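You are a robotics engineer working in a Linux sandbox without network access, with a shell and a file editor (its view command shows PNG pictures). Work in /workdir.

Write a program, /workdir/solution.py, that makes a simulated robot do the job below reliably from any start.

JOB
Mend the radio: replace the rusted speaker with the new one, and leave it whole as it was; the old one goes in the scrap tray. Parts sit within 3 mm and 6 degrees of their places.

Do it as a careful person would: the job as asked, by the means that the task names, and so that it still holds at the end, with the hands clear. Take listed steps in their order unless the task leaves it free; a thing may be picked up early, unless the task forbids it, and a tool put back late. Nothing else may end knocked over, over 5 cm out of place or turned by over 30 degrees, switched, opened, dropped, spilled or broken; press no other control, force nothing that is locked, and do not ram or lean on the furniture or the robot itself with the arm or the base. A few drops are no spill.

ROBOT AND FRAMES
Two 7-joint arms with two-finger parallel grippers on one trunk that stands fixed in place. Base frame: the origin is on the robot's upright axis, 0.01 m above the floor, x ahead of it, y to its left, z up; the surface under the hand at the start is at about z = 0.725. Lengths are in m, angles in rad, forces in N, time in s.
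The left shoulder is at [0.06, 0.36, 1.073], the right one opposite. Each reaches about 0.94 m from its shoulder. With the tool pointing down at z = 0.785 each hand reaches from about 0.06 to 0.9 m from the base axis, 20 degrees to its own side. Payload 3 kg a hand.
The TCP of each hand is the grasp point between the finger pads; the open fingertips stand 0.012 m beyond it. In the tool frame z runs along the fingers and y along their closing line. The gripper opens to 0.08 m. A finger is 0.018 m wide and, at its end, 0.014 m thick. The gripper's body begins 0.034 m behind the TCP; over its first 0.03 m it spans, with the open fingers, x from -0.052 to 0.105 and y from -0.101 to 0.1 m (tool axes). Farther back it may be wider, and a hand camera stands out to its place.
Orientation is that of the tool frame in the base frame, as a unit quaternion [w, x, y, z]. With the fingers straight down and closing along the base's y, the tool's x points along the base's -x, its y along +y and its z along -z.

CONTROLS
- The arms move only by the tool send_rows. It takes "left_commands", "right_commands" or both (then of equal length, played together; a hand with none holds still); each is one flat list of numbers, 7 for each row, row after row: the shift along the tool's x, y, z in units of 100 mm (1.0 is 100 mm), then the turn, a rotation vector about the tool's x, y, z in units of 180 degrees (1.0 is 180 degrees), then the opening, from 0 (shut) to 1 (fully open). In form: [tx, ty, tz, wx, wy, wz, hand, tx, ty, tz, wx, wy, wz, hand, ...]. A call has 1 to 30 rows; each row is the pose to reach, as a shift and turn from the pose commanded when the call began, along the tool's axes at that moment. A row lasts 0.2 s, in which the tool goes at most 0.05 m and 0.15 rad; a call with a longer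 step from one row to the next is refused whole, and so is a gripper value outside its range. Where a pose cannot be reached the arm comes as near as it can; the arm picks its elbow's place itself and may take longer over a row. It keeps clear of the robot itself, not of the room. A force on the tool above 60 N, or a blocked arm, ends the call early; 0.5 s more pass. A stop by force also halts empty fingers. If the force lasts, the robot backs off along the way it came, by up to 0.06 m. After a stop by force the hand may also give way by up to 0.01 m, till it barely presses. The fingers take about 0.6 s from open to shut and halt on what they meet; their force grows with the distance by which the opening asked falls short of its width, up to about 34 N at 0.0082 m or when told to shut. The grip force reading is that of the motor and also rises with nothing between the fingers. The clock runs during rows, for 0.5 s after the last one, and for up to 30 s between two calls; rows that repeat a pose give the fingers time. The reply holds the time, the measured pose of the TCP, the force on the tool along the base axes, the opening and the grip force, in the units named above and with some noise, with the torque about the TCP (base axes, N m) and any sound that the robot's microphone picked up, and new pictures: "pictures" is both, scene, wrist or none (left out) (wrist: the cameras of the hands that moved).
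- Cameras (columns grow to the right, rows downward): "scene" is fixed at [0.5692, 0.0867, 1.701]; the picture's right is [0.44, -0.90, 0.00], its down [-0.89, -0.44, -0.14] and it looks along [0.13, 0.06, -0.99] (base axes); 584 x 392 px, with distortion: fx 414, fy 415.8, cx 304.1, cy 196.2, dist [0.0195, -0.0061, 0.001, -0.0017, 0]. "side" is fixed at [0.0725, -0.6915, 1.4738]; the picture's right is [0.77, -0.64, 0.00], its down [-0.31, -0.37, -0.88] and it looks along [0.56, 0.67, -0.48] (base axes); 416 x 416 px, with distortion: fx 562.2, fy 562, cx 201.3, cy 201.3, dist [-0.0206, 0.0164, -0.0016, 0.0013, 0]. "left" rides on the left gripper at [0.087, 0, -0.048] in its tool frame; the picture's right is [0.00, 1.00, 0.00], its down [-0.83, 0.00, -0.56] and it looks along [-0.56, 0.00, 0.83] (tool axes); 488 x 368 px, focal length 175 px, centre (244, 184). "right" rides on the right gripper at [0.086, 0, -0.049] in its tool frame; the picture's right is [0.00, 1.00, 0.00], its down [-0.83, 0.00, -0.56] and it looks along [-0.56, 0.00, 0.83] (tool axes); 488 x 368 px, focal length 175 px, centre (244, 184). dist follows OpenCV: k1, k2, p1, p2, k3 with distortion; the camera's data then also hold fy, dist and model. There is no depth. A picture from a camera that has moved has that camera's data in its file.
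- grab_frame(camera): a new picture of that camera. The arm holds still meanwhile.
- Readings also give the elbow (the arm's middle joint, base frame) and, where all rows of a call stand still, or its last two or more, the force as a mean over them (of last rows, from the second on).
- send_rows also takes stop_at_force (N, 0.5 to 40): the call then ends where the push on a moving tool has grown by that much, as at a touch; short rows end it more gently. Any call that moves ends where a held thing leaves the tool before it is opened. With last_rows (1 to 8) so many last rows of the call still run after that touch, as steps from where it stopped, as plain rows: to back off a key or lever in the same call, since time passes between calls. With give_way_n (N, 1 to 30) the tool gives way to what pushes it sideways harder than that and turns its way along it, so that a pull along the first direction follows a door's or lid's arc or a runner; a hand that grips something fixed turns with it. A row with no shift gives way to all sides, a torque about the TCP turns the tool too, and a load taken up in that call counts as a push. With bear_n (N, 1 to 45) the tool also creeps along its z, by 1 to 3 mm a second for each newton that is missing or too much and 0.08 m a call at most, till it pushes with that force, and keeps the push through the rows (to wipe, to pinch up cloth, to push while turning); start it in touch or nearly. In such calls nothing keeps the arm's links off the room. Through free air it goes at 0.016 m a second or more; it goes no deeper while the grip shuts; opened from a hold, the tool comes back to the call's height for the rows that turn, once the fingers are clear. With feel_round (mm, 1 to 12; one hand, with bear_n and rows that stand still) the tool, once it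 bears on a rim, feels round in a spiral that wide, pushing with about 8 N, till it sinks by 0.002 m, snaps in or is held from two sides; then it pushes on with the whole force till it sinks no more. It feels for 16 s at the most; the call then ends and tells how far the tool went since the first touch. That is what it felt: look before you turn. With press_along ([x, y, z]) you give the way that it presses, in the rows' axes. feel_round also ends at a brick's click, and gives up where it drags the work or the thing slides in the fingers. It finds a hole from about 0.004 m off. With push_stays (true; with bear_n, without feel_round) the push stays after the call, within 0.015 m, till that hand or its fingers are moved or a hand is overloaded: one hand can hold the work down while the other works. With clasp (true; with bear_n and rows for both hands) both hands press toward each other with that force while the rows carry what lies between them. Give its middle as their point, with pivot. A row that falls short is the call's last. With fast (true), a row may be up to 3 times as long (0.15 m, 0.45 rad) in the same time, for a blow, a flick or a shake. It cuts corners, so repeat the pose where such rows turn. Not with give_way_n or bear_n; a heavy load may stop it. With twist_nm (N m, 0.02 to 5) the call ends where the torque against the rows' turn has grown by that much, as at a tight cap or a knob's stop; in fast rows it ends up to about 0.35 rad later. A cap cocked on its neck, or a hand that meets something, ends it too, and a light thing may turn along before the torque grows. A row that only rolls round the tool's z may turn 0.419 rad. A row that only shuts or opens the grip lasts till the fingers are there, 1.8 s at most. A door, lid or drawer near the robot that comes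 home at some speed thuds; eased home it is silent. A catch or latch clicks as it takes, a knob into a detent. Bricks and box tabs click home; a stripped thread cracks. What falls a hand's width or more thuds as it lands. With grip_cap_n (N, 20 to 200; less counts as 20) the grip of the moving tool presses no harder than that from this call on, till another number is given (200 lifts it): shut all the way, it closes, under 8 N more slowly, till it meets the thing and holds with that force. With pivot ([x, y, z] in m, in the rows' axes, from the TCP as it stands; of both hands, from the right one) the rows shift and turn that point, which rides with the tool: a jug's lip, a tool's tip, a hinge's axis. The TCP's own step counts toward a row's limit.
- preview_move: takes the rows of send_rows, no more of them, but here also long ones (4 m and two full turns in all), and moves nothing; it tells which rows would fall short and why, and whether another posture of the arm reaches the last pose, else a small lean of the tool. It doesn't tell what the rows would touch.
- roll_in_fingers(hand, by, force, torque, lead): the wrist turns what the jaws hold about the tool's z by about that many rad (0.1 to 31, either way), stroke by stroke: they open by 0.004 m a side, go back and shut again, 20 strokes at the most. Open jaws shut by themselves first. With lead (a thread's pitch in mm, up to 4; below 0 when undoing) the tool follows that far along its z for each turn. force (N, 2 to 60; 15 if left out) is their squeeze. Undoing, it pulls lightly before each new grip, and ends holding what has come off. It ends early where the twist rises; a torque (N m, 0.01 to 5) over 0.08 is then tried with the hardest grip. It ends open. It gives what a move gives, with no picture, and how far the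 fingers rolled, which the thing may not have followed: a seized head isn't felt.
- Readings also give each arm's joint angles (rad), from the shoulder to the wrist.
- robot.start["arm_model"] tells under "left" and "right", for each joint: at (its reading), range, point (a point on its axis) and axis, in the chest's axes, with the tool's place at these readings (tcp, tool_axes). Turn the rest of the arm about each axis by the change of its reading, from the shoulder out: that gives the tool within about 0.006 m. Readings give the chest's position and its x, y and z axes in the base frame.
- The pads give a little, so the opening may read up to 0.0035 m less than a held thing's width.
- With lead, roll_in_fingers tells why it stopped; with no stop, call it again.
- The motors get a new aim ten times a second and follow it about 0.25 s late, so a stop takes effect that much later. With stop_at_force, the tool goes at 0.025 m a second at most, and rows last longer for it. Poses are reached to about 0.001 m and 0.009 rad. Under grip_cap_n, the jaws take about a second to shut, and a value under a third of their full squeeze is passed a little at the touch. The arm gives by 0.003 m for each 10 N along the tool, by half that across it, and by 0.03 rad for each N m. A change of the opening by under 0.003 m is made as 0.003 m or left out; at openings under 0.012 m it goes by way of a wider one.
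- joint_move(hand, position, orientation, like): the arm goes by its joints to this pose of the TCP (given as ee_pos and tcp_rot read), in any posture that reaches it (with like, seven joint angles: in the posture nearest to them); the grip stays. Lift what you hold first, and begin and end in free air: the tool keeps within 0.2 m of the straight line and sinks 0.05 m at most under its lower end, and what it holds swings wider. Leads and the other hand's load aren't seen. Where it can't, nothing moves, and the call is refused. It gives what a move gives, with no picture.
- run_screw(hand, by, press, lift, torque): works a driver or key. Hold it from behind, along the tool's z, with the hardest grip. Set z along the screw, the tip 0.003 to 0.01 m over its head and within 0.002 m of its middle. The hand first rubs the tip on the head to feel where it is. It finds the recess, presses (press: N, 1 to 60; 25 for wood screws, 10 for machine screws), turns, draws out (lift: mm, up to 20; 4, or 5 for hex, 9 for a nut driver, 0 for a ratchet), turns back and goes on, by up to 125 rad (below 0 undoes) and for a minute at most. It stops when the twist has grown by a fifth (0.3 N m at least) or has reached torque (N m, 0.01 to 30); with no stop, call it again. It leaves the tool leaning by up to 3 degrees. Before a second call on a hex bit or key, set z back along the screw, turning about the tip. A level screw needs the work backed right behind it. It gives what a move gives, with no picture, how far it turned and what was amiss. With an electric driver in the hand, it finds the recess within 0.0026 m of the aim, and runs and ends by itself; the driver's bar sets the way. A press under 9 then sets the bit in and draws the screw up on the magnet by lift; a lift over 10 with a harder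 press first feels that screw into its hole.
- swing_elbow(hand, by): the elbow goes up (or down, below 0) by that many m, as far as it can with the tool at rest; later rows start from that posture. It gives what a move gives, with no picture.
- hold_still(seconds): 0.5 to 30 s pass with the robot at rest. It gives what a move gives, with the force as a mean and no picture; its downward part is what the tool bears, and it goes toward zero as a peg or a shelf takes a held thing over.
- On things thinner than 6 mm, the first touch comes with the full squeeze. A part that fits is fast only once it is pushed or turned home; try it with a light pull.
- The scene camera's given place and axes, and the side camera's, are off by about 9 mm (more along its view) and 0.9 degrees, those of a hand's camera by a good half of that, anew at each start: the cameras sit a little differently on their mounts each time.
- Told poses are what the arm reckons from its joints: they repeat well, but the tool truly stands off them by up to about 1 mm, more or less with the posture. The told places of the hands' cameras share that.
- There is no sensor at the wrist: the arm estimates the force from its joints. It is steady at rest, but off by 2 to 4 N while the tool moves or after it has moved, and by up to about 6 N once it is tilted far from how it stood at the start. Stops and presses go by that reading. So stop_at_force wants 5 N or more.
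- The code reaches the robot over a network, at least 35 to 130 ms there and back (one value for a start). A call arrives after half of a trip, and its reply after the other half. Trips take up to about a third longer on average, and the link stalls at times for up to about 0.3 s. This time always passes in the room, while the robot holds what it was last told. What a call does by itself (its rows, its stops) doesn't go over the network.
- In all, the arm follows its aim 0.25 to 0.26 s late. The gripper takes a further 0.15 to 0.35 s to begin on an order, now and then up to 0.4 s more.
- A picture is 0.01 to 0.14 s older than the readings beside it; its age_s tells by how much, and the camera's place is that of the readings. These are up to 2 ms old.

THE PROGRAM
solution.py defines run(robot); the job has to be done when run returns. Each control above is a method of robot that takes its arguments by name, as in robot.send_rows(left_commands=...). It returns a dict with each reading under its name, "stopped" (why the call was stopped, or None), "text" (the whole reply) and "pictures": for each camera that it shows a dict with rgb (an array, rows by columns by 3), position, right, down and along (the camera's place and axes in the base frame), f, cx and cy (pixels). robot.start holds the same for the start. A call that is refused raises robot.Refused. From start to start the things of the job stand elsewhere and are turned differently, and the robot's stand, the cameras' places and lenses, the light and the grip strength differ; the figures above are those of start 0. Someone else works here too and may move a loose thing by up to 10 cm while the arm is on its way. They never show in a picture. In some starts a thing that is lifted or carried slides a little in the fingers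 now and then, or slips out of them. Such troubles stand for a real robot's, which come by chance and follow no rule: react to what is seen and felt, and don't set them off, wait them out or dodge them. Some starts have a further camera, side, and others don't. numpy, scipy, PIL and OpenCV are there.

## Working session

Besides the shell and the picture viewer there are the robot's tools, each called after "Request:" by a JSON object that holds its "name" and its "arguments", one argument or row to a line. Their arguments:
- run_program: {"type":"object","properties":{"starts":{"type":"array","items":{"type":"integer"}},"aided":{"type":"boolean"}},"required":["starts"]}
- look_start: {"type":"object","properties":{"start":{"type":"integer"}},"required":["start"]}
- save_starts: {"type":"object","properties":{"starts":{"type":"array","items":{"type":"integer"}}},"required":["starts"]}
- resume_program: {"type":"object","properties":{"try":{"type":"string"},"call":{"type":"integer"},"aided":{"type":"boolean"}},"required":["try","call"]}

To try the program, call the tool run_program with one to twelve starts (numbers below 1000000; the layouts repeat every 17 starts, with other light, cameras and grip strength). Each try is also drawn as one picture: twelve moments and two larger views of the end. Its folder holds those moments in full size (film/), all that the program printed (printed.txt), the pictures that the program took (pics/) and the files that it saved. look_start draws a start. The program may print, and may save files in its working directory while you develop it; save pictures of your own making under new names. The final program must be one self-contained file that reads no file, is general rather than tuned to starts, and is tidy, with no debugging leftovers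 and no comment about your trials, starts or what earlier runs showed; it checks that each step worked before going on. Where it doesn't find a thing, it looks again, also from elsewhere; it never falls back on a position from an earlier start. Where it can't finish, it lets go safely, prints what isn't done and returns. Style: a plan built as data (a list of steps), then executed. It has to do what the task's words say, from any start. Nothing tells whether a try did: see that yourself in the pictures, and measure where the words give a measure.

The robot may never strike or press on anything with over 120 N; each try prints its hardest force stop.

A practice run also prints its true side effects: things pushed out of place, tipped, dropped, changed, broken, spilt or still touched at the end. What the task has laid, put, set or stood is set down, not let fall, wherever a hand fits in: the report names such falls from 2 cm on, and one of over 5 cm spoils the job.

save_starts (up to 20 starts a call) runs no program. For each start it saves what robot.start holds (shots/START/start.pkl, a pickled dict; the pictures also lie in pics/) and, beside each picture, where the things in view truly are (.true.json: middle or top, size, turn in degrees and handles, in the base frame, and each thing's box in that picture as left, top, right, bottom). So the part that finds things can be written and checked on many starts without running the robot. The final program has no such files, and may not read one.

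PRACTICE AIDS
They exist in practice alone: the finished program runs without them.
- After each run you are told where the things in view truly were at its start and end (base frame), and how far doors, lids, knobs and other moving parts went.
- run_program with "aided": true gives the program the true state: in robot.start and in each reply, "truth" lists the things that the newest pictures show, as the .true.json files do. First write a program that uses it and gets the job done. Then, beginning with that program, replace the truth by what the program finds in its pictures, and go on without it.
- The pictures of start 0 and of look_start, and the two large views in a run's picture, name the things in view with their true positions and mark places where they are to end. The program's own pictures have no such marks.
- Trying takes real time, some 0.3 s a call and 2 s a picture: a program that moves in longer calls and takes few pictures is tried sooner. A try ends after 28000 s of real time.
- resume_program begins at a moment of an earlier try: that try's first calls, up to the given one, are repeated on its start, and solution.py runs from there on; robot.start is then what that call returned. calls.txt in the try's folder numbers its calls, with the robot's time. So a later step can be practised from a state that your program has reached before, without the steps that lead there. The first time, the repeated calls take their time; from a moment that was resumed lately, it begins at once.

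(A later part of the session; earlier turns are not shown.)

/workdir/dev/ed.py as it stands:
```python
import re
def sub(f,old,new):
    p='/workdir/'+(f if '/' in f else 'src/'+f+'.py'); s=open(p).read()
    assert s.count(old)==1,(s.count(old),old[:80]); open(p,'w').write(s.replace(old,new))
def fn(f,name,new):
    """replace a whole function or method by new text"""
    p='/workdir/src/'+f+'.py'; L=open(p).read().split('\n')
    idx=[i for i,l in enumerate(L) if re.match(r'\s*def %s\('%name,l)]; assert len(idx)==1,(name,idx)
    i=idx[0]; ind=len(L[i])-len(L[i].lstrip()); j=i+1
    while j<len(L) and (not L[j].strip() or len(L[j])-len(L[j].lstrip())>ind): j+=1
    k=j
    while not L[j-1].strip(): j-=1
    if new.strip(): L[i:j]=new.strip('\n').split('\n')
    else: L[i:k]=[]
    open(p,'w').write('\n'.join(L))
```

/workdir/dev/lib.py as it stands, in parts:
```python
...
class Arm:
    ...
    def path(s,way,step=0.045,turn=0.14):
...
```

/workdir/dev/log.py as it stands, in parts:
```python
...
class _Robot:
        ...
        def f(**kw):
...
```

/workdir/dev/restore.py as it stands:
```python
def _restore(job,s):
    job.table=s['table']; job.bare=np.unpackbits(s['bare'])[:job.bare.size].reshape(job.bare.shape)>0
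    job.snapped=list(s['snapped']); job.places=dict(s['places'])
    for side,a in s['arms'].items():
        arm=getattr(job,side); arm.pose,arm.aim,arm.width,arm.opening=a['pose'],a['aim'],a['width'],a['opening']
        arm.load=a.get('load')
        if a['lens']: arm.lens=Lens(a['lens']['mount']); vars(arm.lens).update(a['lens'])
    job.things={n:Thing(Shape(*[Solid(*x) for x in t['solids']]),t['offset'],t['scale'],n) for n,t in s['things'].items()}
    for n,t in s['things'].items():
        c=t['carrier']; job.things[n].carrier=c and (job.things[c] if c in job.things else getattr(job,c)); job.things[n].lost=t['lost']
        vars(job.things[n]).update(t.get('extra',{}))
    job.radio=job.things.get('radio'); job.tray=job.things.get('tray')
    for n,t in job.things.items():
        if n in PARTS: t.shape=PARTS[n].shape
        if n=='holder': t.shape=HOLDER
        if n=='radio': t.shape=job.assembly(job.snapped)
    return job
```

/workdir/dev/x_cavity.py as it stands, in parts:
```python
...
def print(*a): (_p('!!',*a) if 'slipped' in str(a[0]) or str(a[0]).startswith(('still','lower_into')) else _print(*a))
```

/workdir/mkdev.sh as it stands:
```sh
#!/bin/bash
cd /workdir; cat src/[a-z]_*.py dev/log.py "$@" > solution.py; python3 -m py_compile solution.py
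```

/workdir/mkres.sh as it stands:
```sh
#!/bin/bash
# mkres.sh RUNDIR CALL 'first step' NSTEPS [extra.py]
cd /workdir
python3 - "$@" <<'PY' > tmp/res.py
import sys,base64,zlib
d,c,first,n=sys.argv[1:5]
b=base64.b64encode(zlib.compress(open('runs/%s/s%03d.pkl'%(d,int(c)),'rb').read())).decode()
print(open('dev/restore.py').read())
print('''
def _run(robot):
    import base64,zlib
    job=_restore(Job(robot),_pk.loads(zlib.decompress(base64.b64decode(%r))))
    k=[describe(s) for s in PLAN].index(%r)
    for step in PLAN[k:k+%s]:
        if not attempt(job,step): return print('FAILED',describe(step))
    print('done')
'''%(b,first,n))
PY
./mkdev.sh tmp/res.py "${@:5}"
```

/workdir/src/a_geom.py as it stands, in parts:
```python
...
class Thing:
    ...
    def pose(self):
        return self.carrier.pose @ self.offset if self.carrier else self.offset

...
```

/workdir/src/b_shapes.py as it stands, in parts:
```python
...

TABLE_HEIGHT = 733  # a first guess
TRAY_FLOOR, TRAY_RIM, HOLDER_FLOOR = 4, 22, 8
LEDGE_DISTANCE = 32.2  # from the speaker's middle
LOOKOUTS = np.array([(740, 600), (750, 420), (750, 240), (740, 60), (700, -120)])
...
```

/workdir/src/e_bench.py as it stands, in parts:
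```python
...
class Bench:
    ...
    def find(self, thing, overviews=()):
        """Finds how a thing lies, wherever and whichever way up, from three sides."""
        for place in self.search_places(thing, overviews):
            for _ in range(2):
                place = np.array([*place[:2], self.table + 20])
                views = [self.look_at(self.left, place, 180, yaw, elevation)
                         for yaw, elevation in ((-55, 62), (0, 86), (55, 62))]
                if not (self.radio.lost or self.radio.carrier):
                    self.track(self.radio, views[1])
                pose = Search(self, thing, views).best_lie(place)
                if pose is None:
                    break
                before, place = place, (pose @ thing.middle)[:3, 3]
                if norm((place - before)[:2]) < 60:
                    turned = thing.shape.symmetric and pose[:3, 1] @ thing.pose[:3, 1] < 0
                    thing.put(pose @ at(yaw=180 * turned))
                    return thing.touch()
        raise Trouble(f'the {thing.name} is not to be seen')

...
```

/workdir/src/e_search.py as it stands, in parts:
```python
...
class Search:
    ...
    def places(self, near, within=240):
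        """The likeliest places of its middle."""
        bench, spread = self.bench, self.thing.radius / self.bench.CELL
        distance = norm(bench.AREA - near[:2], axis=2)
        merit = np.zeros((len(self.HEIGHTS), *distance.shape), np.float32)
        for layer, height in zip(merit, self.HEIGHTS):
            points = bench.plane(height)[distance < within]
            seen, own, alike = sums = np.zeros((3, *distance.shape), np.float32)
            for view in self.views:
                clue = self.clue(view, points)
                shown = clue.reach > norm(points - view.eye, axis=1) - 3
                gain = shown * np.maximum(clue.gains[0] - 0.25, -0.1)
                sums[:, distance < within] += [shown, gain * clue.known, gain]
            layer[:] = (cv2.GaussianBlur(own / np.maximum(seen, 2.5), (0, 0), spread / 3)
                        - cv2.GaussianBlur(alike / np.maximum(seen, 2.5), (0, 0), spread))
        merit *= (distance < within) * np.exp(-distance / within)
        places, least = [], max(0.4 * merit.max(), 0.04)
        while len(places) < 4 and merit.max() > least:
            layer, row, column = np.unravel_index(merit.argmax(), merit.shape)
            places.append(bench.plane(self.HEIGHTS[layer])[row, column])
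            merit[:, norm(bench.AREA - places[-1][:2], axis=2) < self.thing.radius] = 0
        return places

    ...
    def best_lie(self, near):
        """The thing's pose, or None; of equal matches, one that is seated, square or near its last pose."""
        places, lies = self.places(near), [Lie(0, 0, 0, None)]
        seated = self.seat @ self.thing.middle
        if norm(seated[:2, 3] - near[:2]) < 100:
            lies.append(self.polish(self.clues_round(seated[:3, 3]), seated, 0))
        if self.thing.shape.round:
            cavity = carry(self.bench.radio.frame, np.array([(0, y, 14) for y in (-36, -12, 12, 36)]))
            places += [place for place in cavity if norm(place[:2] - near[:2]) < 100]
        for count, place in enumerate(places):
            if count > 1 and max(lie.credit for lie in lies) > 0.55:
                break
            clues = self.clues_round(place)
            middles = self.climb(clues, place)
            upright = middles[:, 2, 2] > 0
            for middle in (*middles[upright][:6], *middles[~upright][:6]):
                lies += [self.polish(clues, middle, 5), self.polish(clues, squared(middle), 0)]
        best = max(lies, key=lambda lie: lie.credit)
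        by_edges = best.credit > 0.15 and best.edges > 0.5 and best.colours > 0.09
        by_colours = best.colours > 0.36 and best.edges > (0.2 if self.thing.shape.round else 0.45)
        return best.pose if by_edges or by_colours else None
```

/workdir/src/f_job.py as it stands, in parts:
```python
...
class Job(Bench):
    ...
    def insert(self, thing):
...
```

```bash
cd /workdir && cat src/c_vision.py; cat dev/t6.sh
```

```text
# ---------------------------------------------------------------- vision

Outline = namedtuple('Outline', 'points tangents weights')
Patches = namedtuple('Patches', 'points colours weights')

# Hue and its tolerance, range of saturation, range of brightness; the fingers count as white.
COLOURS = {
    'table': (206, 26, (0.19, 0.52), (0.25, 0.9)),
    'blue': (222, 25, (0.5, 1), (0.15, 1)),
    'orange': (18, 12, (0.45, 1), (0.55, 2)),
    'red': (0, 13, (0.55, 1), (0.2, 0.9)),
    'rust': (23, 11.5, (0.3, 0.9), (0.12, 0.75)),
    'brass': (44, 16, (0.22, 0.8), (0.2, 2)),
    'shaded brass': (95, 70, (0.16, 1), (0.1, 2)),
    'green': (130, 38, (0.3, 1), (0.1, 1)),
    'silver': (0, 180, (0, 0.2), (0.55, 2)),
    'shaded silver': (0, 180, (0, 0.27), (0.33, 2)),
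    'grey': (0, 180, (0, 0.17), (0.12, 0.75)),
    'black': (0, 180, (0, 0.35), (0, 0.45)),
    'any': (0, 180, (0, 1), (0, 2)),
}
LAYER = {colour: layer for layer, colour in enumerate(COLOURS)}


def outline(thing, eye, others=()):
    """The edges of a thing that show from the eye, in the thing's own frame."""
    shape, frame = thing.shape, thing.frame
    sight = unit(carry(inv(frame), eye[None]) - shape.corner)
    shows_a, shows_b = ((face * sight).sum(1) > 0 for face in (shape.face_a, shape.face_b))
    outward = shape.face_a + shape.face_b
    across = unit(np.cross(shape.tangent, sight))
    across *= np.sign((across * outward).sum(1, keepdims=True) + 1e-9)
    bulge = np.where((shows_a & shows_b)[:, None], unit(outward), across)
    points = shape.corner + shape.bevel * (bulge - outward)

    distance = norm(carry(frame, shape.corner) - eye, axis=1)
    (reach_a, colour_a, axis_a), (reach_b, colour_b, axis_b) = (
        cast(eye, unit(carry(frame, shape.corner + side * across) - eye), [thing, *others])
        for side in (-0.04, 0.04))
    crease = (axis_a != axis_b) | (np.abs(reach_a - reach_b) > 1.5)
    weights = np.where(colour_a != colour_b, 1.0, 0.4 * crease)
    keep = (shows_a | shows_b) & (np.minimum(reach_a, reach_b) > distance - 0.8) & (weights > 0)
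    keep &= ~shape.sheet | (outward[:, 2] * frame[2, 2] > 0)
    return Outline(points[keep], shape.tangent[keep], weights[keep])


def patches(thing, eye, others=()):
    """Spots on a thing, which should have its colours, and spots round it, which should not."""
    shape = thing.shape
    spots = np.random.default_rng(0).uniform(shape.low - [7, 7, 0], shape.high + [7, 7, 0], (200, 3))
    sight = carry(thing.frame, spots) - eye
    reach, colours, _ = cast(eye, unit(sight), [thing])
    on = colours != 'table'
    reach, colours = np.where(on, reach, norm(sight, axis=1)), np.where(on, colours, shape.colour)
    shown = reach < cast(eye, unit(sight), others)[0] + 1
    weights = np.where(on, 1 / max((on & shown).sum(), 1), -0.5 / max((~on & shown).sum(), 1))
    points = carry(inv(thing.frame), eye + reach[:, None] * unit(sight))
    return Patches(points[shown], [LAYER[colour] for colour in colours[shown]], weights[shown])


def balanced(weights, normals):
    """Weights under which a long thing's ends count nearly as much as its sides."""
    alike = ((normals @ (normals.T * weights @ normals)) * normals).sum(1)
    return weights / np.sqrt(alike + 4)


def told_pose(picture):
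    pose = np.eye(4)
    pose[:3] = np.transpose([picture[key] for key in ('right', 'down', 'along', 'position')])
    return motion(steps_of(pose) * [1000, 1000, 1000, 1, 1, 1])


class Lens:
    """A hand camera: its told place on the tool, how far it is off that, and its white."""

    def __init__(self, mount):
        self.mount, self.error, self.white = mount, np.eye(4), np.full(3, 200.0)


class View:
    """One picture of a hand camera."""

    def __init__(self, picture, lens, hands=()):
        self.lens, self.hands, self.told = lens, list(hands), told_pose(picture)
        self.focal, self.centre = picture['f'], np.array([picture['cx'], picture['cy']]) - 0.5
        self.rgb = (picture['rgb'] * (200 / lens.white)).astype(np.float32)
        self.smooth = cv2.GaussianBlur(self.rgb, (0, 0), 0.6)

    @property
    def camera(self):
        return self.told @ self.lens.error

    @property
    def tool(self):
        return self.told @ inv(self.lens.mount)

    @property
    def eye(self):
        return self.camera[:3, 3]

    def pixels(self, points):
        """Where points of the camera's frame lie in the picture."""
        return self.centre + self.focal * points[..., :2] / np.maximum(points[..., 2:], 1)

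    def project(self, points):
        return self.pixels(carry(inv(self.camera), points))

    def inside(self, pixels, margin=3):
        size = np.array(self.rgb.shape[1::-1])
        return ((pixels > margin) & (pixels < size - 1 - margin)).all(-1)

    def trace(self, to_camera, edges):
        """The pixels of an outline and its normals there."""
        pixels = self.pixels(carry(to_camera, edges.points))
        along = unit(self.pixels(carry(to_camera, edges.points + 0.1 * edges.tangents)) - pixels)
        return pixels, along[..., ::-1] * [1, -1]

    def read(self, maps, layers, pixels):
        """Values of a stack of maps at pixels; outside the picture, those of its border."""
        column, row = np.moveaxis(np.clip(pixels + 0.5, 0, np.array(maps.shape[:0:-1]) - 1), -1, 0)
        return maps[layers, row.astype(int), column.astype(int)]

    @cached_property
    def edge_maps(self):
        """For eight directions: how much each pixel looks like an edge with that normal."""
        soft = cv2.GaussianBlur(self.rgb, (0, 0), 0.9)
        down, right = np.gradient(soft, axis=(0, 1))
        slopes = np.array([norm(np.cos(a) * right + np.sin(a) * down, axis=2)
                           for a in np.arange(8) * np.pi / 8])
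        clear = np.maximum(slopes - 1.5 * np.roll(slopes, 4, 0), 0)
        return np.array([cv2.GaussianBlur(layer / (layer + 5), (0, 0), 0.8) for layer in clear])

    def edges_at(self, pixels, normals):
        layers = np.round(np.arctan2(normals[..., 1], normals[..., 0]) * 8 / np.pi).astype(int) % 8
        return self.read(self.edge_maps, layers, pixels)

    def edge_score(self, to_cameras, edges):
        """How well an outline lies on edges, for each of many similar frames."""
        normals = self.trace(to_cameras[len(to_cameras) // 2], edges)[1]
        pixels = self.pixels(carry(to_cameras, edges.points))
        weights = balanced(edges.weights, normals)
        return self.edges_at(pixels, normals) @ weights / max(weights.sum(), 2)

    @cached_property
    def colour_maps(self):
        """For each colour: 1 where it shows, 0 where another does, a little where nothing does."""
        hue, saturation, value = cv2.split(cv2.cvtColor(self.smooth / 200, cv2.COLOR_RGB2HSV))
        maps = np.float32([(np.abs(wrap(hue - middle)) <= tolerance) & (pale <= saturation)
                           & (saturation <= rich) & (dark <= value) & (value <= bright)
                           for middle, tolerance, (pale, rich), (dark, bright) in COLOURS.values()])
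        maps[[LAYER['black'], LAYER['shaded silver']]] *= 1 - maps[LAYER['table']]
        hidden = np.ones(hue.shape, np.uint8)
        hidden[1:-1, 1:-1] = 0
        for piece in self.hands[:3]:
            for solid in piece.shape.solids:
                corners = self.project(carry(piece.frame, corners_of(solid)))
                cv2.fillConvexPoly(hidden, cv2.convexHull(corners.astype(np.int32)), 1)
        maps[:, hidden > 0] = 0.3
        return maps

    def colour_at(self, colour, points):
        return self.read(self.colour_maps, LAYER[colour], self.project(points))

    def colour_score(self, to_cameras, spots):
        pixels = self.pixels(carry(to_cameras, spots.points))
        return self.read(self.colour_maps, spots.colours, pixels) @ spots.weights

    def nearest_edges(self, pixels, normals, reach):
        """How far along each normal the picture has an edge, and how clear that edge is."""
        if not len(pixels):
            return np.zeros((2, 0))
        offsets = np.arange(-reach - 1.25, reach + 1.3, 0.5)
        profile = 0
        for aside in (-1, 0, 1):
            start = pixels + aside * normals[:, ::-1] * [1, -1]
            spots = (start[:, None] + offsets[:, None] * normals[:, None]).astype(np.float32)
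            profile += cv2.remap(self.smooth, spots, None, cv2.INTER_CUBIC) / 3
        slope = norm(profile[:, 2:] - profile[:, :-2], axis=2)
        before, here, after = slope[:, :-2], slope[:, 1:-1], slope[:, 2:]
        places = offsets[2:-2] + 0.25 * (after - before) / np.maximum(2 * here - before - after, 1e-6)
        peak = (here >= before) & (here > after)
        merit = peak * np.sqrt(here) * np.exp(-0.5 * (offsets[2:-2] / (0.6 * reach)) ** 2)
        best = np.arange(len(pixels)), merit.argmax(1)
        clarity = peak[best] * np.clip((here[best] - 4) / 12, 0, 1) * self.inside(pixels)
        return np.where(peak[best], places[best], 0), clarity


def fit(sightings, to_cameras, spread, reaches=(3, 2.5, 2, 2, 1.5, 1.5)):
    """Parameters that lay outlines on the pictures' edges, and each outline's share that fits.

    sightings are (view, outline) pairs; to_cameras(parameters) gives the frame of each outline
    in its camera; spread tells how far from zero each parameter is likely to be.
    """
    spread = np.asarray(spread, float)
    free = np.flatnonzero(spread)
    values = np.zeros(len(spread))
    nudges = 1e-3 * np.diag(spread)[free]
    for reach in reaches:
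        frames = zip(to_cameras(values), *(to_cameras(values + nudge) for nudge in nudges))
        slopes, gaps, weights, shares = [], [], [], []
        for (view, edges), (frame, *nudged) in zip(sightings, frames):
            pixels, normals = view.trace(frame, edges)
            gap, clarity = view.nearest_edges(pixels, normals, reach)
            shifted = view.pixels(carry(np.array(nudged), edges.points))
            slopes.append(1e3 * ((shifted - pixels) * normals).sum(2).T)
            gaps.append(gap)
            weights.append(clarity * edges.weights)
            shown = balanced(edges.weights * view.inside(pixels), normals)
            shares.append(shown * clarity @ (np.abs(gap) < 1.2) / max(shown.sum(), 2.5))
        slope, gap, weight = map(np.concatenate, (slopes, gaps, weights))
        step = np.zeros(len(free))
        for _ in range(4):
            trust = weight / (1 + ((gap - slope @ step) / (0.5 * reach)) ** 2) ** 2
            step = np.linalg.solve(slope.T * trust @ slope + np.eye(len(free)),
                                   slope.T @ (trust * gap) - values[free] / spread[free])
        values[free] += step * spread[free]
    return values, shares


def lattice(*spans):
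    """All motions with shifts and turns within these (range, step) pairs; None holds one still."""
    axes = [np.arange(-(span[0] // span[1]), span[0] // span[1] + 1) * span[1] if span else [0]
            for span in spans]
    return motion(list(itertools.product(*axes)))


def finger_outline(width):
    points = np.concatenate([np.linspace(a, b, 12) for a, b in FINGER_EDGES]) + [0, width / 2, 0]
    tangents = np.repeat([unit(np.subtract(b, a)) for a, b in FINGER_EDGES], 12, 0)
    both = [np.concatenate([values, values * [1, -1, 1]]) for values in (points, tangents)]
    return Outline(*both, np.ones(2 * len(points)))


def scores(view, thing, others, poses):
    """How well a thing would match the picture at each of many poses near its own."""
    frames = inv(view.camera) @ poses @ inv(thing.pose) @ thing.frame
    edges, spots = outline(thing, view.eye, others), patches(thing, view.eye, others)
    edges = Outline(*(values[::len(values) // 150 + 1] for values in edges))
    return view.edge_score(frames, edges) + 0.6 * view.colour_score(frames, spots)


Match = namedtuple('Match', 'pose edges colours sighting')


def refine(view, thing, others, pivot, spread, earlier=()):
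    """Fits a thing's pose, turning it about the pivot, and tells how well it then matches."""
    sighting = view, outline(thing, view.eye, others)
    sightings = [sighting, *earlier]

    def to_cameras(steps):
        frame = pivot @ motion(steps) @ inv(pivot) @ thing.frame
        return [inv(seen.camera) @ frame for seen, _ in sightings]

    steps, shares = fit(sightings, to_cameras, spread)
    colours = view.colour_score(to_cameras(steps)[0], patches(thing, view.eye, others))
    return Match(pivot @ motion(steps) @ inv(pivot) @ thing.pose, shares[0], colours, sighting)


def match(view, thing, others, pivot, motions, spread, tries=1):
    """The best match of a thing among these motions about the pivot, refined."""
    poses = pivot @ motions @ inv(pivot) @ thing.pose
    merit, found = scores(view, thing, others, poses), []
    for _ in range(tries):
        best = merit.argmax()
        found.append(refine(view, thing.moved_to(poses[best]), others, pivot @ motions[best], spread))
        merit[norm(poses[:, :3, 3] - poses[best, :3, 3], axis=1) < 3.1] = -1
    return max(found, key=quality)


def quality(found):
    return found.edges + found.colours


def believable(found):
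    return found.edges > 0.33 and quality(found) > 0.9


cd /workdir/dev; rm -f ../tmp/bad_*; export OMP_NUM_THREADS=1 OPENBLAS_NUM_THREADS=1; (python3 t6.py 120 121 134 > ../tmp/o1 2>&1 & python3 t6.py 128 129 > ../tmp/o2 2>&1; wait); cat ../tmp/o1 ../tmp/o2 | sed 's/  */ /g; s/ top [0-9.]*//; s/ 0s / /'| grep -E "${1:-.}"
python3 -c "
from vis import *
f=sorted(glob.glob('/workdir/tmp/bad_*')); print([x[17:-4] for x in f]); cv2.imwrite('/workdir/tmp/a.png',pack([cv2.imread(x) for x in f],1900))"
```

```bash
cd /workdir && cat runs/0[2-4]*/log.txt | grep -E "track v.* True" | awk '{for(i=1;i<=NF;i++) if($i ~ /^c-?[0-9]/) c=substr($i,2); if(c+0<0.36) print}' | cut -c1-190 | head -30; cat > tmp/e.py <<'EOF'
import sys; sys.path.insert(0,'/workdir/dev')
from ed import *
sub('e_search',"by_edges = best.credit > 0.15 and best.edges > 0.5 and best.colours > 0.09","by_edges = best.edges > 0.5 and best.credit > (0.15 if best.colours > 0.09 else 0.5)")
sub('e_search',"merit *= (distance < within) * np.exp(-distance / within)","merit *= (distance < within) * np.exp(-distance / within) * (bench.AREA[..., 0] < FARTHEST)")
sub('b_shapes',"TABLE_HEIGHT = 733  # a first guess\n","TABLE_HEIGHT = 733  # a first guess\nFARTHEST = 950  # no hand gets at what lies farther ahead\n")
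sub('e_bench',"if not (self.radio.lost or self.radio.carrier):","if not (self.radio.lost or self.radio.carrier) and norm(self.radio.pose[:3, 3] - place) < 160:")
EOF
python3 tmp/e.py; ./mkres.sh 040_start117 211 'take out ring' 4
```

```text
  64  track v11 radio True (814.8 115.8 736.9 y-8.5 t0.0) single [ 0.18  0.15 -0.04  0.24] joint [0.09 0.03 0.05] e0.75 c0.34 e0.74 c0.34 TRUE d[115.3  29.7   8.8] yaw-0.5 tilt 0
  63  track v11 radio True (807.2 122.1 745.2 y-9.1 t0.0) single [-0.48  0.47 -0.04  0.18] joint [-0.05  0.01 -0.03] e0.50 c0.27 e0.51 c0.27 TRUE d[115.   18.    8.6] yaw-0.1 tilt 0
  63  track v11 radio True (822.4 173.4 739.2 y-6.1 t0.0) single [ 0.49  0.15 -0.04  0.1 ] joint [0.12 0.04 0.04] e0.65 c0.30 e0.65 c0.30 TRUE d[121.9  46.7   8.9] yaw-0.1 tilt 0
  68  track v11 radio True (814.5 115.7 736.6 y-8.5 t0.0) single [-1.35  0.93 -0.03  0.71] joint [ 0.02  0.03 -0.01] e0.61 c0.33 e0.64 c0.33 TRUE d[114.9  29.7   8.6] yaw-0.5 tilt 0
  65  track v11 radio True (804.5 168.1 755.8 y-6.2 t0.0) single [-3.33 -1.2  -0.04  0.9 ] joint [-0.22  0.21 -0.08] e0.52 c0.36 e0.64 c0.35 TRUE d[120.9  60.8  13.6] yaw-0.2 tilt 0
 255  track v44 new speaker True (691.4 78.3 739.5 y-8.6 t0.0) single [ 0.49  0.21  0.02 -0.  ] joint [ 0.48  0.22 -0.  ] e0.97 c0.30 e0.97 c0.30 TRUE d[ 0.4  0.3 -0.5] yaw+0.0 tilt 0
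 471  track v80 radio True (807.4 122.9 744.6 y-8.9 t0.0) single [ 0.11  0.9  -0.08  0.31] joint [0.17 0.81 0.28] e0.59 c0.33 e0.59 c0.34 TRUE d[-0.9  0.9  0.1] yaw+0.1 tilt 0
  59  track v11 radio True (807.2 168.0 750.3 y-6.0 t0.0) single [-0.3  -0.03 -0.04 -0.26] joint [-0.04 -0.02 -0.08] e0.77 c0.35 e0.77 c0.35 TRUE d[122.5  55.7   8.1] yaw-0.0 tilt 0
 247  track v44 new speaker True (680.6 81.2 745.3 y-5.8 t0.0) single [-0.09 -0.09  0.    0.  ] joint [-0.09 -0.09  0.  ] e0.98 c0.30 e0.98 c0.30 TRUE d[-0.4  0.2 -0.4] yaw+0.0 tilt 0
 248  track v50 new speaker True (690.7 72.4 739.3 y-8.8 t0.0) single [ 1.44 -0.5   0.02 -0.  ] joint [ 1.43 -0.5  -0.  ] e0.96 c0.30 e0.96 c0.29 TRUE d[ 0.7 -0.6 -0.7] yaw+0.0 tilt 0
 249   track v114 radio True (790.4 222.1 733.2 y-2.6 t0.0) single [-1.32  0.23 -0.   -0.96] joint [ 0.02 -0.05 -0.02] e0.85 c0.21 e0.85 c0.21 TRUE d[ 0.4  1.2 -0.1] yaw+0.4 tilt 0
 234  track v50 new speaker True (688.7 74.9 739.3 y-8.7 t0.0) single [ 0.01 -0.28  0.03  0.  ] joint [ 0.   -0.28  0.  ] e0.95 c0.00 e0.95 c0.00 TRUE d[-0.3 -0.1 -0.7] yaw+0.0 tilt 0
  31   track v13 radio True (790.2 222.3 733.1 y-2.7 t0.0) single [-0.98  0.13 -0.02 -0.86] joint [-0.01  0.01 -0.  ] e0.86 c0.20 e0.86 c0.20 TRUE d[ 0.2  1.4 -0.2] yaw+0.3 tilt 0
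  31   track v13 radio True (786.5 219.2 751.8 y-2.3 t0.0) single [-0.26 -0.14 -0.03  0.05] joint [-0.01 -0.01 -0.  ] e0.64 c0.31 e0.64 c0.31 TRUE d[ 0.3  0.3 -0.1] yaw-0.3 tilt 0
 276   track v62 radio True (640.9 158.4 733.9 y-1.5 t0.0) single [-3.1   3.07  0.    0.12] joint [-6.03 -4.79 -0.91] e0.13 c0.44 e0.61 c0.33 TRUE d[-3.1 -2.9  1.2] yaw-1.5 tilt 0
 292   track v70 radio True (640.8 158.3 733.9 y-1.5 t0.0) single [ 0.29 -0.22  0.01  0.11] joint [-0.01 -0.13 -0.01] e0.65 c0.32 e0.65 c0.32 TRUE d[-3.1 -3.   1.2] yaw-1.5 tilt 0
 318   track v82 radio True (641.4 158.2 733.9 y-1.2 t0.0) single [1.34 0.09 0.01 0.77] joint [ 0.6  -0.04  0.29] e0.17 c0.49 e0.60 c0.33 TRUE d[-2.8 -3.1  1.2] yaw-1.2 tilt 0
 334   track v90 radio True (641.6 158.0 733.9 y-1.2 t0.0) single [ 3.75  5.22 -0.    2.22] joint [ 0.12 -0.21  0.05] e0.65 c0.33 e0.65 c0.33 TRUE d[-2.7 -3.3  1.2] yaw-1.2 tilt 0
 371   track v107 radio True (644.9 158.6 733.9 y0.9 t0.0) single [-3.98 -0.57  0.01 -2.18] joint [-0.56  0.13 -0.08] e0.68 c0.35 e0.68 c0.34 TRUE d[-1.4 -2.7  1.2] yaw+0.9 tilt 0
 395   track v119 radio True (641.4 157.6 733.9 y-1.1 t0.0) single [-9.84  3.3   0.01 -3.83] joint [-9.89  3.32 -3.8 ] e0.38 c0.34 e0.65 c0.34 TRUE d[-2.9 -3.7  1.2] yaw-1.1 tilt 0
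 403   track v122 radio True (641.0 157.9 733.9 y-1.3 t0.0) single [ 3.24 10.75  0.    1.11] joint [-0.37  0.29 -0.15] e0.64 c0.35 e0.64 c0.35 TRUE d[-3.1 -3.4  1.2] yaw-1.3 tilt 0
 419   track v130 radio True (641.2 157.9 733.9 y-1.2 t0.0) single [ 4.96  8.27 -0.    2.76] joint [0.14 0.03 0.06] e0.64 c0.33 e0.65 c0.33 TRUE d[-3.1 -3.4  1.2] yaw-1.2 tilt 0
 425   track v133 radio True (640.6 156.0 733.9 y-1.4 t0.0) single [-3.74 -1.98  0.   -0.38] joint [-0.55 -1.95 -0.23] e0.53 c0.28 e0.66 c0.27 TRUE d[-3.4 -5.3  1.2] yaw-1.4 tilt 0
 431   track v136 radio True (640.3 156.2 733.9 y-1.6 t0.0) single [4.11 1.51 0.   2.25] joint [-0.25  0.26 -0.11] e0.58 c0.33 e0.57 c0.33 TRUE d[-3.6 -5.   1.2] yaw-1.6 tilt 0
 439   track v139 radio True (641.1 158.5 733.9 y-1.3 t0.0) single [3.39 9.39 0.01 1.21] joint [0.72 2.34 0.22] e0.51 c0.33 e0.59 c0.32 TRUE d[-3.  -2.7  1.2] yaw-1.3 tilt 0
 455   track v147 radio True (641.2 158.2 733.9 y-1.2 t0.0) single [ 2.96  7.16 -0.    2.16] joint [ 0.05 -0.29  0.11] e0.58 c0.35 e0.61 c0.35 TRUE d[-3.1 -3.   1.2] yaw-1.2 tilt 0
 505   track v170 radio True (641.9 156.7 733.9 y-1.0 t0.0) single [-2.32 -1.96  0.01 -1.74] joint [-2.63 -1.98 -1.85] e0.09 c0.39 e0.66 c0.35 TRUE d[-2.5 -4.5  1.2] yaw-1.0 tilt 0
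 519   track v176 radio True (641.3 157.7 733.9 y-1.3 t0.0) single [2.38 1.86 0.01 1.65] joint [-0.85  0.95 -0.4 ] e0.65 c0.34 e0.66 c0.34 TRUE d[-2.8 -3.5  1.2] yaw-1.3 tilt 0
 535   track v184 radio True (641.4 157.9 733.9 y-1.3 t0.0) single [ 4.37  8.34 -0.    2.58] joint [0.05 0.19 0.05] e0.63 c0.32 e0.62 c0.32 TRUE d[-2.8 -3.3  1.2] yaw-1.3 tilt 0
 492  track v113 new speaker True (698.5 58.4 736.8 y-6.6 t0.0) single [ 0.12 -1.33  0.01 -0.  ] joint [ 0.11 -1.32 -0.  ] e0.91 c0.27 e0.91 c0.28 TRUE d[-0.5  0.4 -0.3] yaw+0.0 tilt 0
```

Request:
{"name": "resume_program", "arguments": {
  "try": "040_start117",
  "call": 211,
  "aided": true
}}

```text
start 117: the program ran to its end; ended at 466 s after 64 calls; force stops 0; side effects: mend case was pushed out of place; picture: runs/047_start117/film.png
truly, at the start (base frame, m): new speaker middle [0.735, -0.078, 0.741], turned -118.0 degrees; radio chassis middle [0.815, 0.149, 0.781], turned -96.0 degrees; flat battery pack middle [0.813, 0.126, 0.783], turned -96.0 degrees; belt clip middle [0.819, 0.183, 0.797], turned -96.0 degrees; scrap tray top [0.739, 0.379, 0.738], turned -96.0 degrees; log book middle [0.589, -0.319, 0.743], turned -92.0 degrees
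truly, at the end (base frame, m): new speaker middle [0.701, 0.054, 0.743], turned -119.0 degrees; speaker retainer middle [0.701, 0.055, 0.746], turned -89.0 degrees; circuit board middle [0.756, 0.535, 0.739], turned -97.0 degrees; shield can middle [0.618, 0.087, 0.74], turned -97.0 degrees; radio chassis middle [0.669, 0.533, 0.744], turned -96.0 degrees; flat battery pack middle [0.652, -0.05, 0.742], turned -95.0 degrees; belt clip middle [0.621, 0.191, 0.74], turned -96.0 degrees; rusted speaker middle [0.739, 0.384, 0.744], turned -90.0 degrees; scrap tray top [0.739, 0.379, 0.738], turned -96.0 degrees; radio housing middle [0.711, 0.132, 0.762], turned -98.0 degrees; yellow t-shirt middle [0.764, -0.468, 0.739], its own corners (two of the hem, then the upper outer ends) [[1.003, -0.213, 0.736], [0.95, -0.708, 0.736], [0.601, -0.82, 0.737], [0.942, -0.188, 0.737]], the middle of its top edge [0.888, -0.569, 0.74], 61% lying open; log book middle [0.589, -0.319, 0.743], turned -92.0 degrees; scrap tray middle [0.739, 0.379, 0.745], turned -96.0 degrees; radio service leaflet middle [1.118, 0.246, 0.868], turned -86.0 degrees
[64] done
calls 64 pics 15 sim 466 real 79
```

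```bash
cd /workdir && head -70 runs/047_start117/log.txt | cut -c1-190
```

```text
   0  == STEP take out ring t=0 real 0 cpu 1
   2  track v1 radio True (706.1 86.0 734.4 y-8.2 t0.0) single [ 0.26 -1.66 -0.2   0.05] joint [ 0.34 -1.72  0.03] e0.77 c0.83 e0.78 c0.86 TRUE d[1.  1.9 0.2] yaw-0.2 tilt 0
   2  track v1 ring True (702.4 57.9 741.0 y-8.2 t0.0) single [ 0.35  1.25  0.01 -0.  ] joint [0.33 1.25 0.  ] e0.49 c0.58 e0.91 c0.65 TRUE d[ 0.4  0.9 -0.5] yaw+0.0 tilt 0
   4  settle left 0 [-0.06 -0.16  0.9  -0.24 -0.1   0.02] aim [-0.04 -0.11  0.63 -0.17 -0.07  0.01] spare 89
   5  still v2 radio True e0.74 c0.68 TRUE d[1.  1.9 0.2] yaw-0.2 tilt 0
   7  grasp ring left (0, 1.8, 30, 0, 0) dw -1.0 off [-0.4  -0.41  0.4 ]
  10   let_go ring (668.1 287.7 734.4 y-6.5 t0.0) held at [ 0.05  0.06  0.1   0.24 -0.2  -0.27] push 1.8
  13   still v3 ring True e0.96 c0.97 TRUE d[-0.9  0.7 -0.1] yaw+0.0 tilt 0
  13  track v3 ring True (668.6 287.8 734.4 y-6.5 t0.0) single [ 0.51  0.17  0.01 -0.  ] joint [ 0.51  0.18 -0.  ] e0.59 c0.75 e0.96 c0.97 TRUE d[-0.4  0.8 -0.1] yaw+0.0 tilt 0
  13  == STEP scrap old speaker t=385 real 18 cpu 1
  15  track v4 radio True (706.2 86.3 734.4 y-8.2 t0.0) single [-0.1   0.4  -0.23  0.02] joint [ 0.02  0.31 -0.03] e0.44 c0.79 e0.77 c0.83 TRUE d[1.1 2.2 0.2] yaw-0.2 tilt 0
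  15  track v4 old speaker True (702.2 58.1 737.2 y-8.2 t0.0) single [0.04 1.04 0.01 0.  ] joint [0.04 1.03 0.  ] e0.58 c0.75 e0.59 c0.76 TRUE d[0.2 1.1 0.1] yaw+0.0 tilt 0
  17  settle left 0 [ 0.42 -0.2   0.08  0.01  0.11  0.05] aim [ 0.29 -0.14  0.06  0.01  0.08  0.03] spare 89
  18  still v5 radio True e0.78 c0.68 TRUE d[1.1 2.2 0.2] yaw-0.2 tilt 0
  20  grasp old speaker left (0, 4, 21.7, 0, 0) dw -0.8 off [-0.12 -0.43 -0.2 ]
  23  tray score 0.75
  25   let_go old speaker (738.5 384.6 738.4 y-0.0 t0.0) held at [-0.04 -0.03 -0.47 -0.11  0.23 -0.11] push 0.8
  28   still v7 old speaker True e0.58 c0.94 TRUE d[-0.5  0.6  0.3] yaw+0.0 tilt 0
  28  tray score 0.76
  28  track v7 old speaker True (738.0 384.3 738.4 y-0.0 t0.0) single [-0.5  -0.31 -0.    0.  ] joint [-0.5  -0.31  0.  ] e0.29 c0.94 e0.58 c0.94 TRUE d[-1.   0.3  0.3] yaw+0.0 tilt 0
  28  == STEP put in new speaker t=411 real 37 cpu 2
  30  track v8 new speaker True (595.9 -127.8 734.4 y-8.2 t0.0) single [-0.44  1.4   0.02  0.  ] joint [-0.45  1.4   0.  ] e0.92 c0.81 e0.93 c0.80 TRUE d[-0.1  1.2 -0.7] yaw+0.0 tilt 0
  34  settle left 2 [-0.29  0.29 -0.39  0.   -0.    0.28] aim [-0.2   0.2  -0.27  0.   -0.    0.2 ] spare 74
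  35  still v9 new speaker True e0.93 c0.89 TRUE d[-0.1  1.2 -0.7] yaw+0.0 tilt 0
  37  grasp new speaker left (0, 4, 21.7, 0, 0) dw -1.1 off [-0.21  0.08 -0.57]
  40  held v10 new speaker wide [-0.8   0.23 -1.23]  used [-0.33  0.13 -0.13 -0.   -0.02 -0.  ] e0.83 c0.68 e0.84 c0.71 TRUE d[-0.   1.  -0.6] yaw+0.0 tilt 0
  40  track v10 radio True (706.2 86.5 734.4 y-8.1 t0.0) single [-0.11  0.28 -0.21  0.14] joint [-0.01  0.24  0.1 ] e0.80 c0.81 e0.83 c0.81 TRUE d[1.  1.5 0.2] yaw-0.1 tilt 0
  42   settle left 0 [-0.04  0.33 -0.31 -0.01  0.03 -0.17] aim [-0.03  0.23 -0.22 -0.01  0.02 -0.12] spare 88
  43  lower_into new speaker True touch at [ 0.25 -0.19  0.   -0.01 -0.03 -0.17]
  43  let_go new speaker (702.0 57.3 737.2 y-8.1 t0.0) held at [ 0.25 -0.19  0.   -0.01 -0.03 -0.17] push 4.0
  47  track v11 radio True (705.6 86.5 734.4 y-8.0 t0.0) single [-0.6  -0.07 -0.06  0.1 ] joint [-0.59 -0.04  0.09] e0.24 c0.33 e0.69 c0.84 TRUE d[0.4 1.5 0.2] yaw-0.0 tilt 0
  47  track v11 new speaker True (701.9 56.3 737.2 y-8.0 t0.0) single [ 0.49 -1.    0.02  0.  ] joint [ 0.51 -0.99  0.  ] e0.93 c0.28 e0.94 c0.28 TRUE d[-0.1  0.3  0.1] yaw+0.0 tilt 0
  47  == STEP put in ring t=439 real 58 cpu 3
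  49  track v12 ring True (668.7 287.6 734.4 y-8.0 t0.0) single [ 0.43 -0.42  0.   -0.  ] joint [ 0.09 -0.16 -0.  ] e0.95 c0.95 e0.95 c0.95 TRUE d[-0.3  0.6 -0.1] yaw+0.0 tilt 0
  51  settle left 0 [ 0.44  0.14 -0.    0.13  0.22 -0.13] aim [ 0.31  0.1  -0.    0.09  0.15 -0.09] spare 183
  52  still v13 ring True e0.93 c0.89 TRUE d[-0.3  0.6 -0.1] yaw+0.0 tilt 0
  54  grasp ring left (0, 1.8, 30, 0, 0) dw -1.3 off [0.64 0.11 0.3 ]
  57  held v14 ring wide [ -5.87   6.08 -10.82]  used [-0.03  0.06 -0.04  0.01 -0.02  0.  ] e0.68 c0.79 e0.73 c0.80 TRUE d[-0.   0.8 -0.3] yaw+0.0 tilt 0
  57  track v14 radio True (706.1 86.4 734.4 y-8.0 t0.0) single [ 0.47  0.05 -0.19  0.04] joint [ 0.49 -0.03 -0.  ] e0.78 c0.77 e0.79 c0.79 TRUE d[0.8 1.4 0.2] yaw-0.0 tilt 0
  59   settle left 0 [-0.15 -0.07  0.04 -0.36 -0.18 -0.14] aim [-0.11 -0.05  0.03 -0.25 -0.12 -0.1 ] spare 88
  60  lower_into ring True touch at [ 0.17  0.24 -0.37  0.12 -0.14  0.44]
  60  let_go ring (702.3 56.2 741.0 y-8.0 t0.0) held at [ 0.17  0.24 -0.37  0.12 -0.14  0.44] push 2.1
  64  track v15 radio True (705.0 83.2 734.4 y-8.4 t0.0) single [-0.61 -3.36 -0.04 -0.37] joint [-0.68 -3.34 -0.39] e0.15 c0.39 e0.65 c0.90 TRUE d[0.  1.1 0.2] yaw-0.4 tilt 0
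  64  track v15 ring True (700.4 55.7 741.0 y-8.4 t0.0) single [-0.98  2.6   0.02  0.  ] joint [-0.97  2.59  0.  ] e0.51 c0.59 e0.93 c0.65 TRUE d[-0.6  0.7 -0.5] yaw+0.0 tilt 0
  64  !! done
```

```bash
cd /workdir && ./mkdev.sh && cat > dev/judge.py <<'EOF'
import sys,glob,re,os
for d in sorted(glob.glob('/workdir/runs/%03d_*'%int(sys.argv[1]))): print(d, os.listdir(d)[:0], [f for f in os.listdir(d) if not f.endswith('.pkl')]); break
EOF
python3 dev/judge.py 40
```

```text
/workdir/runs/040_start117 [] ['log.txt', 'film', 'calls.txt', 'moves.txt', 'solution.py', 'printed.txt', 'pics', 'film.png']
```

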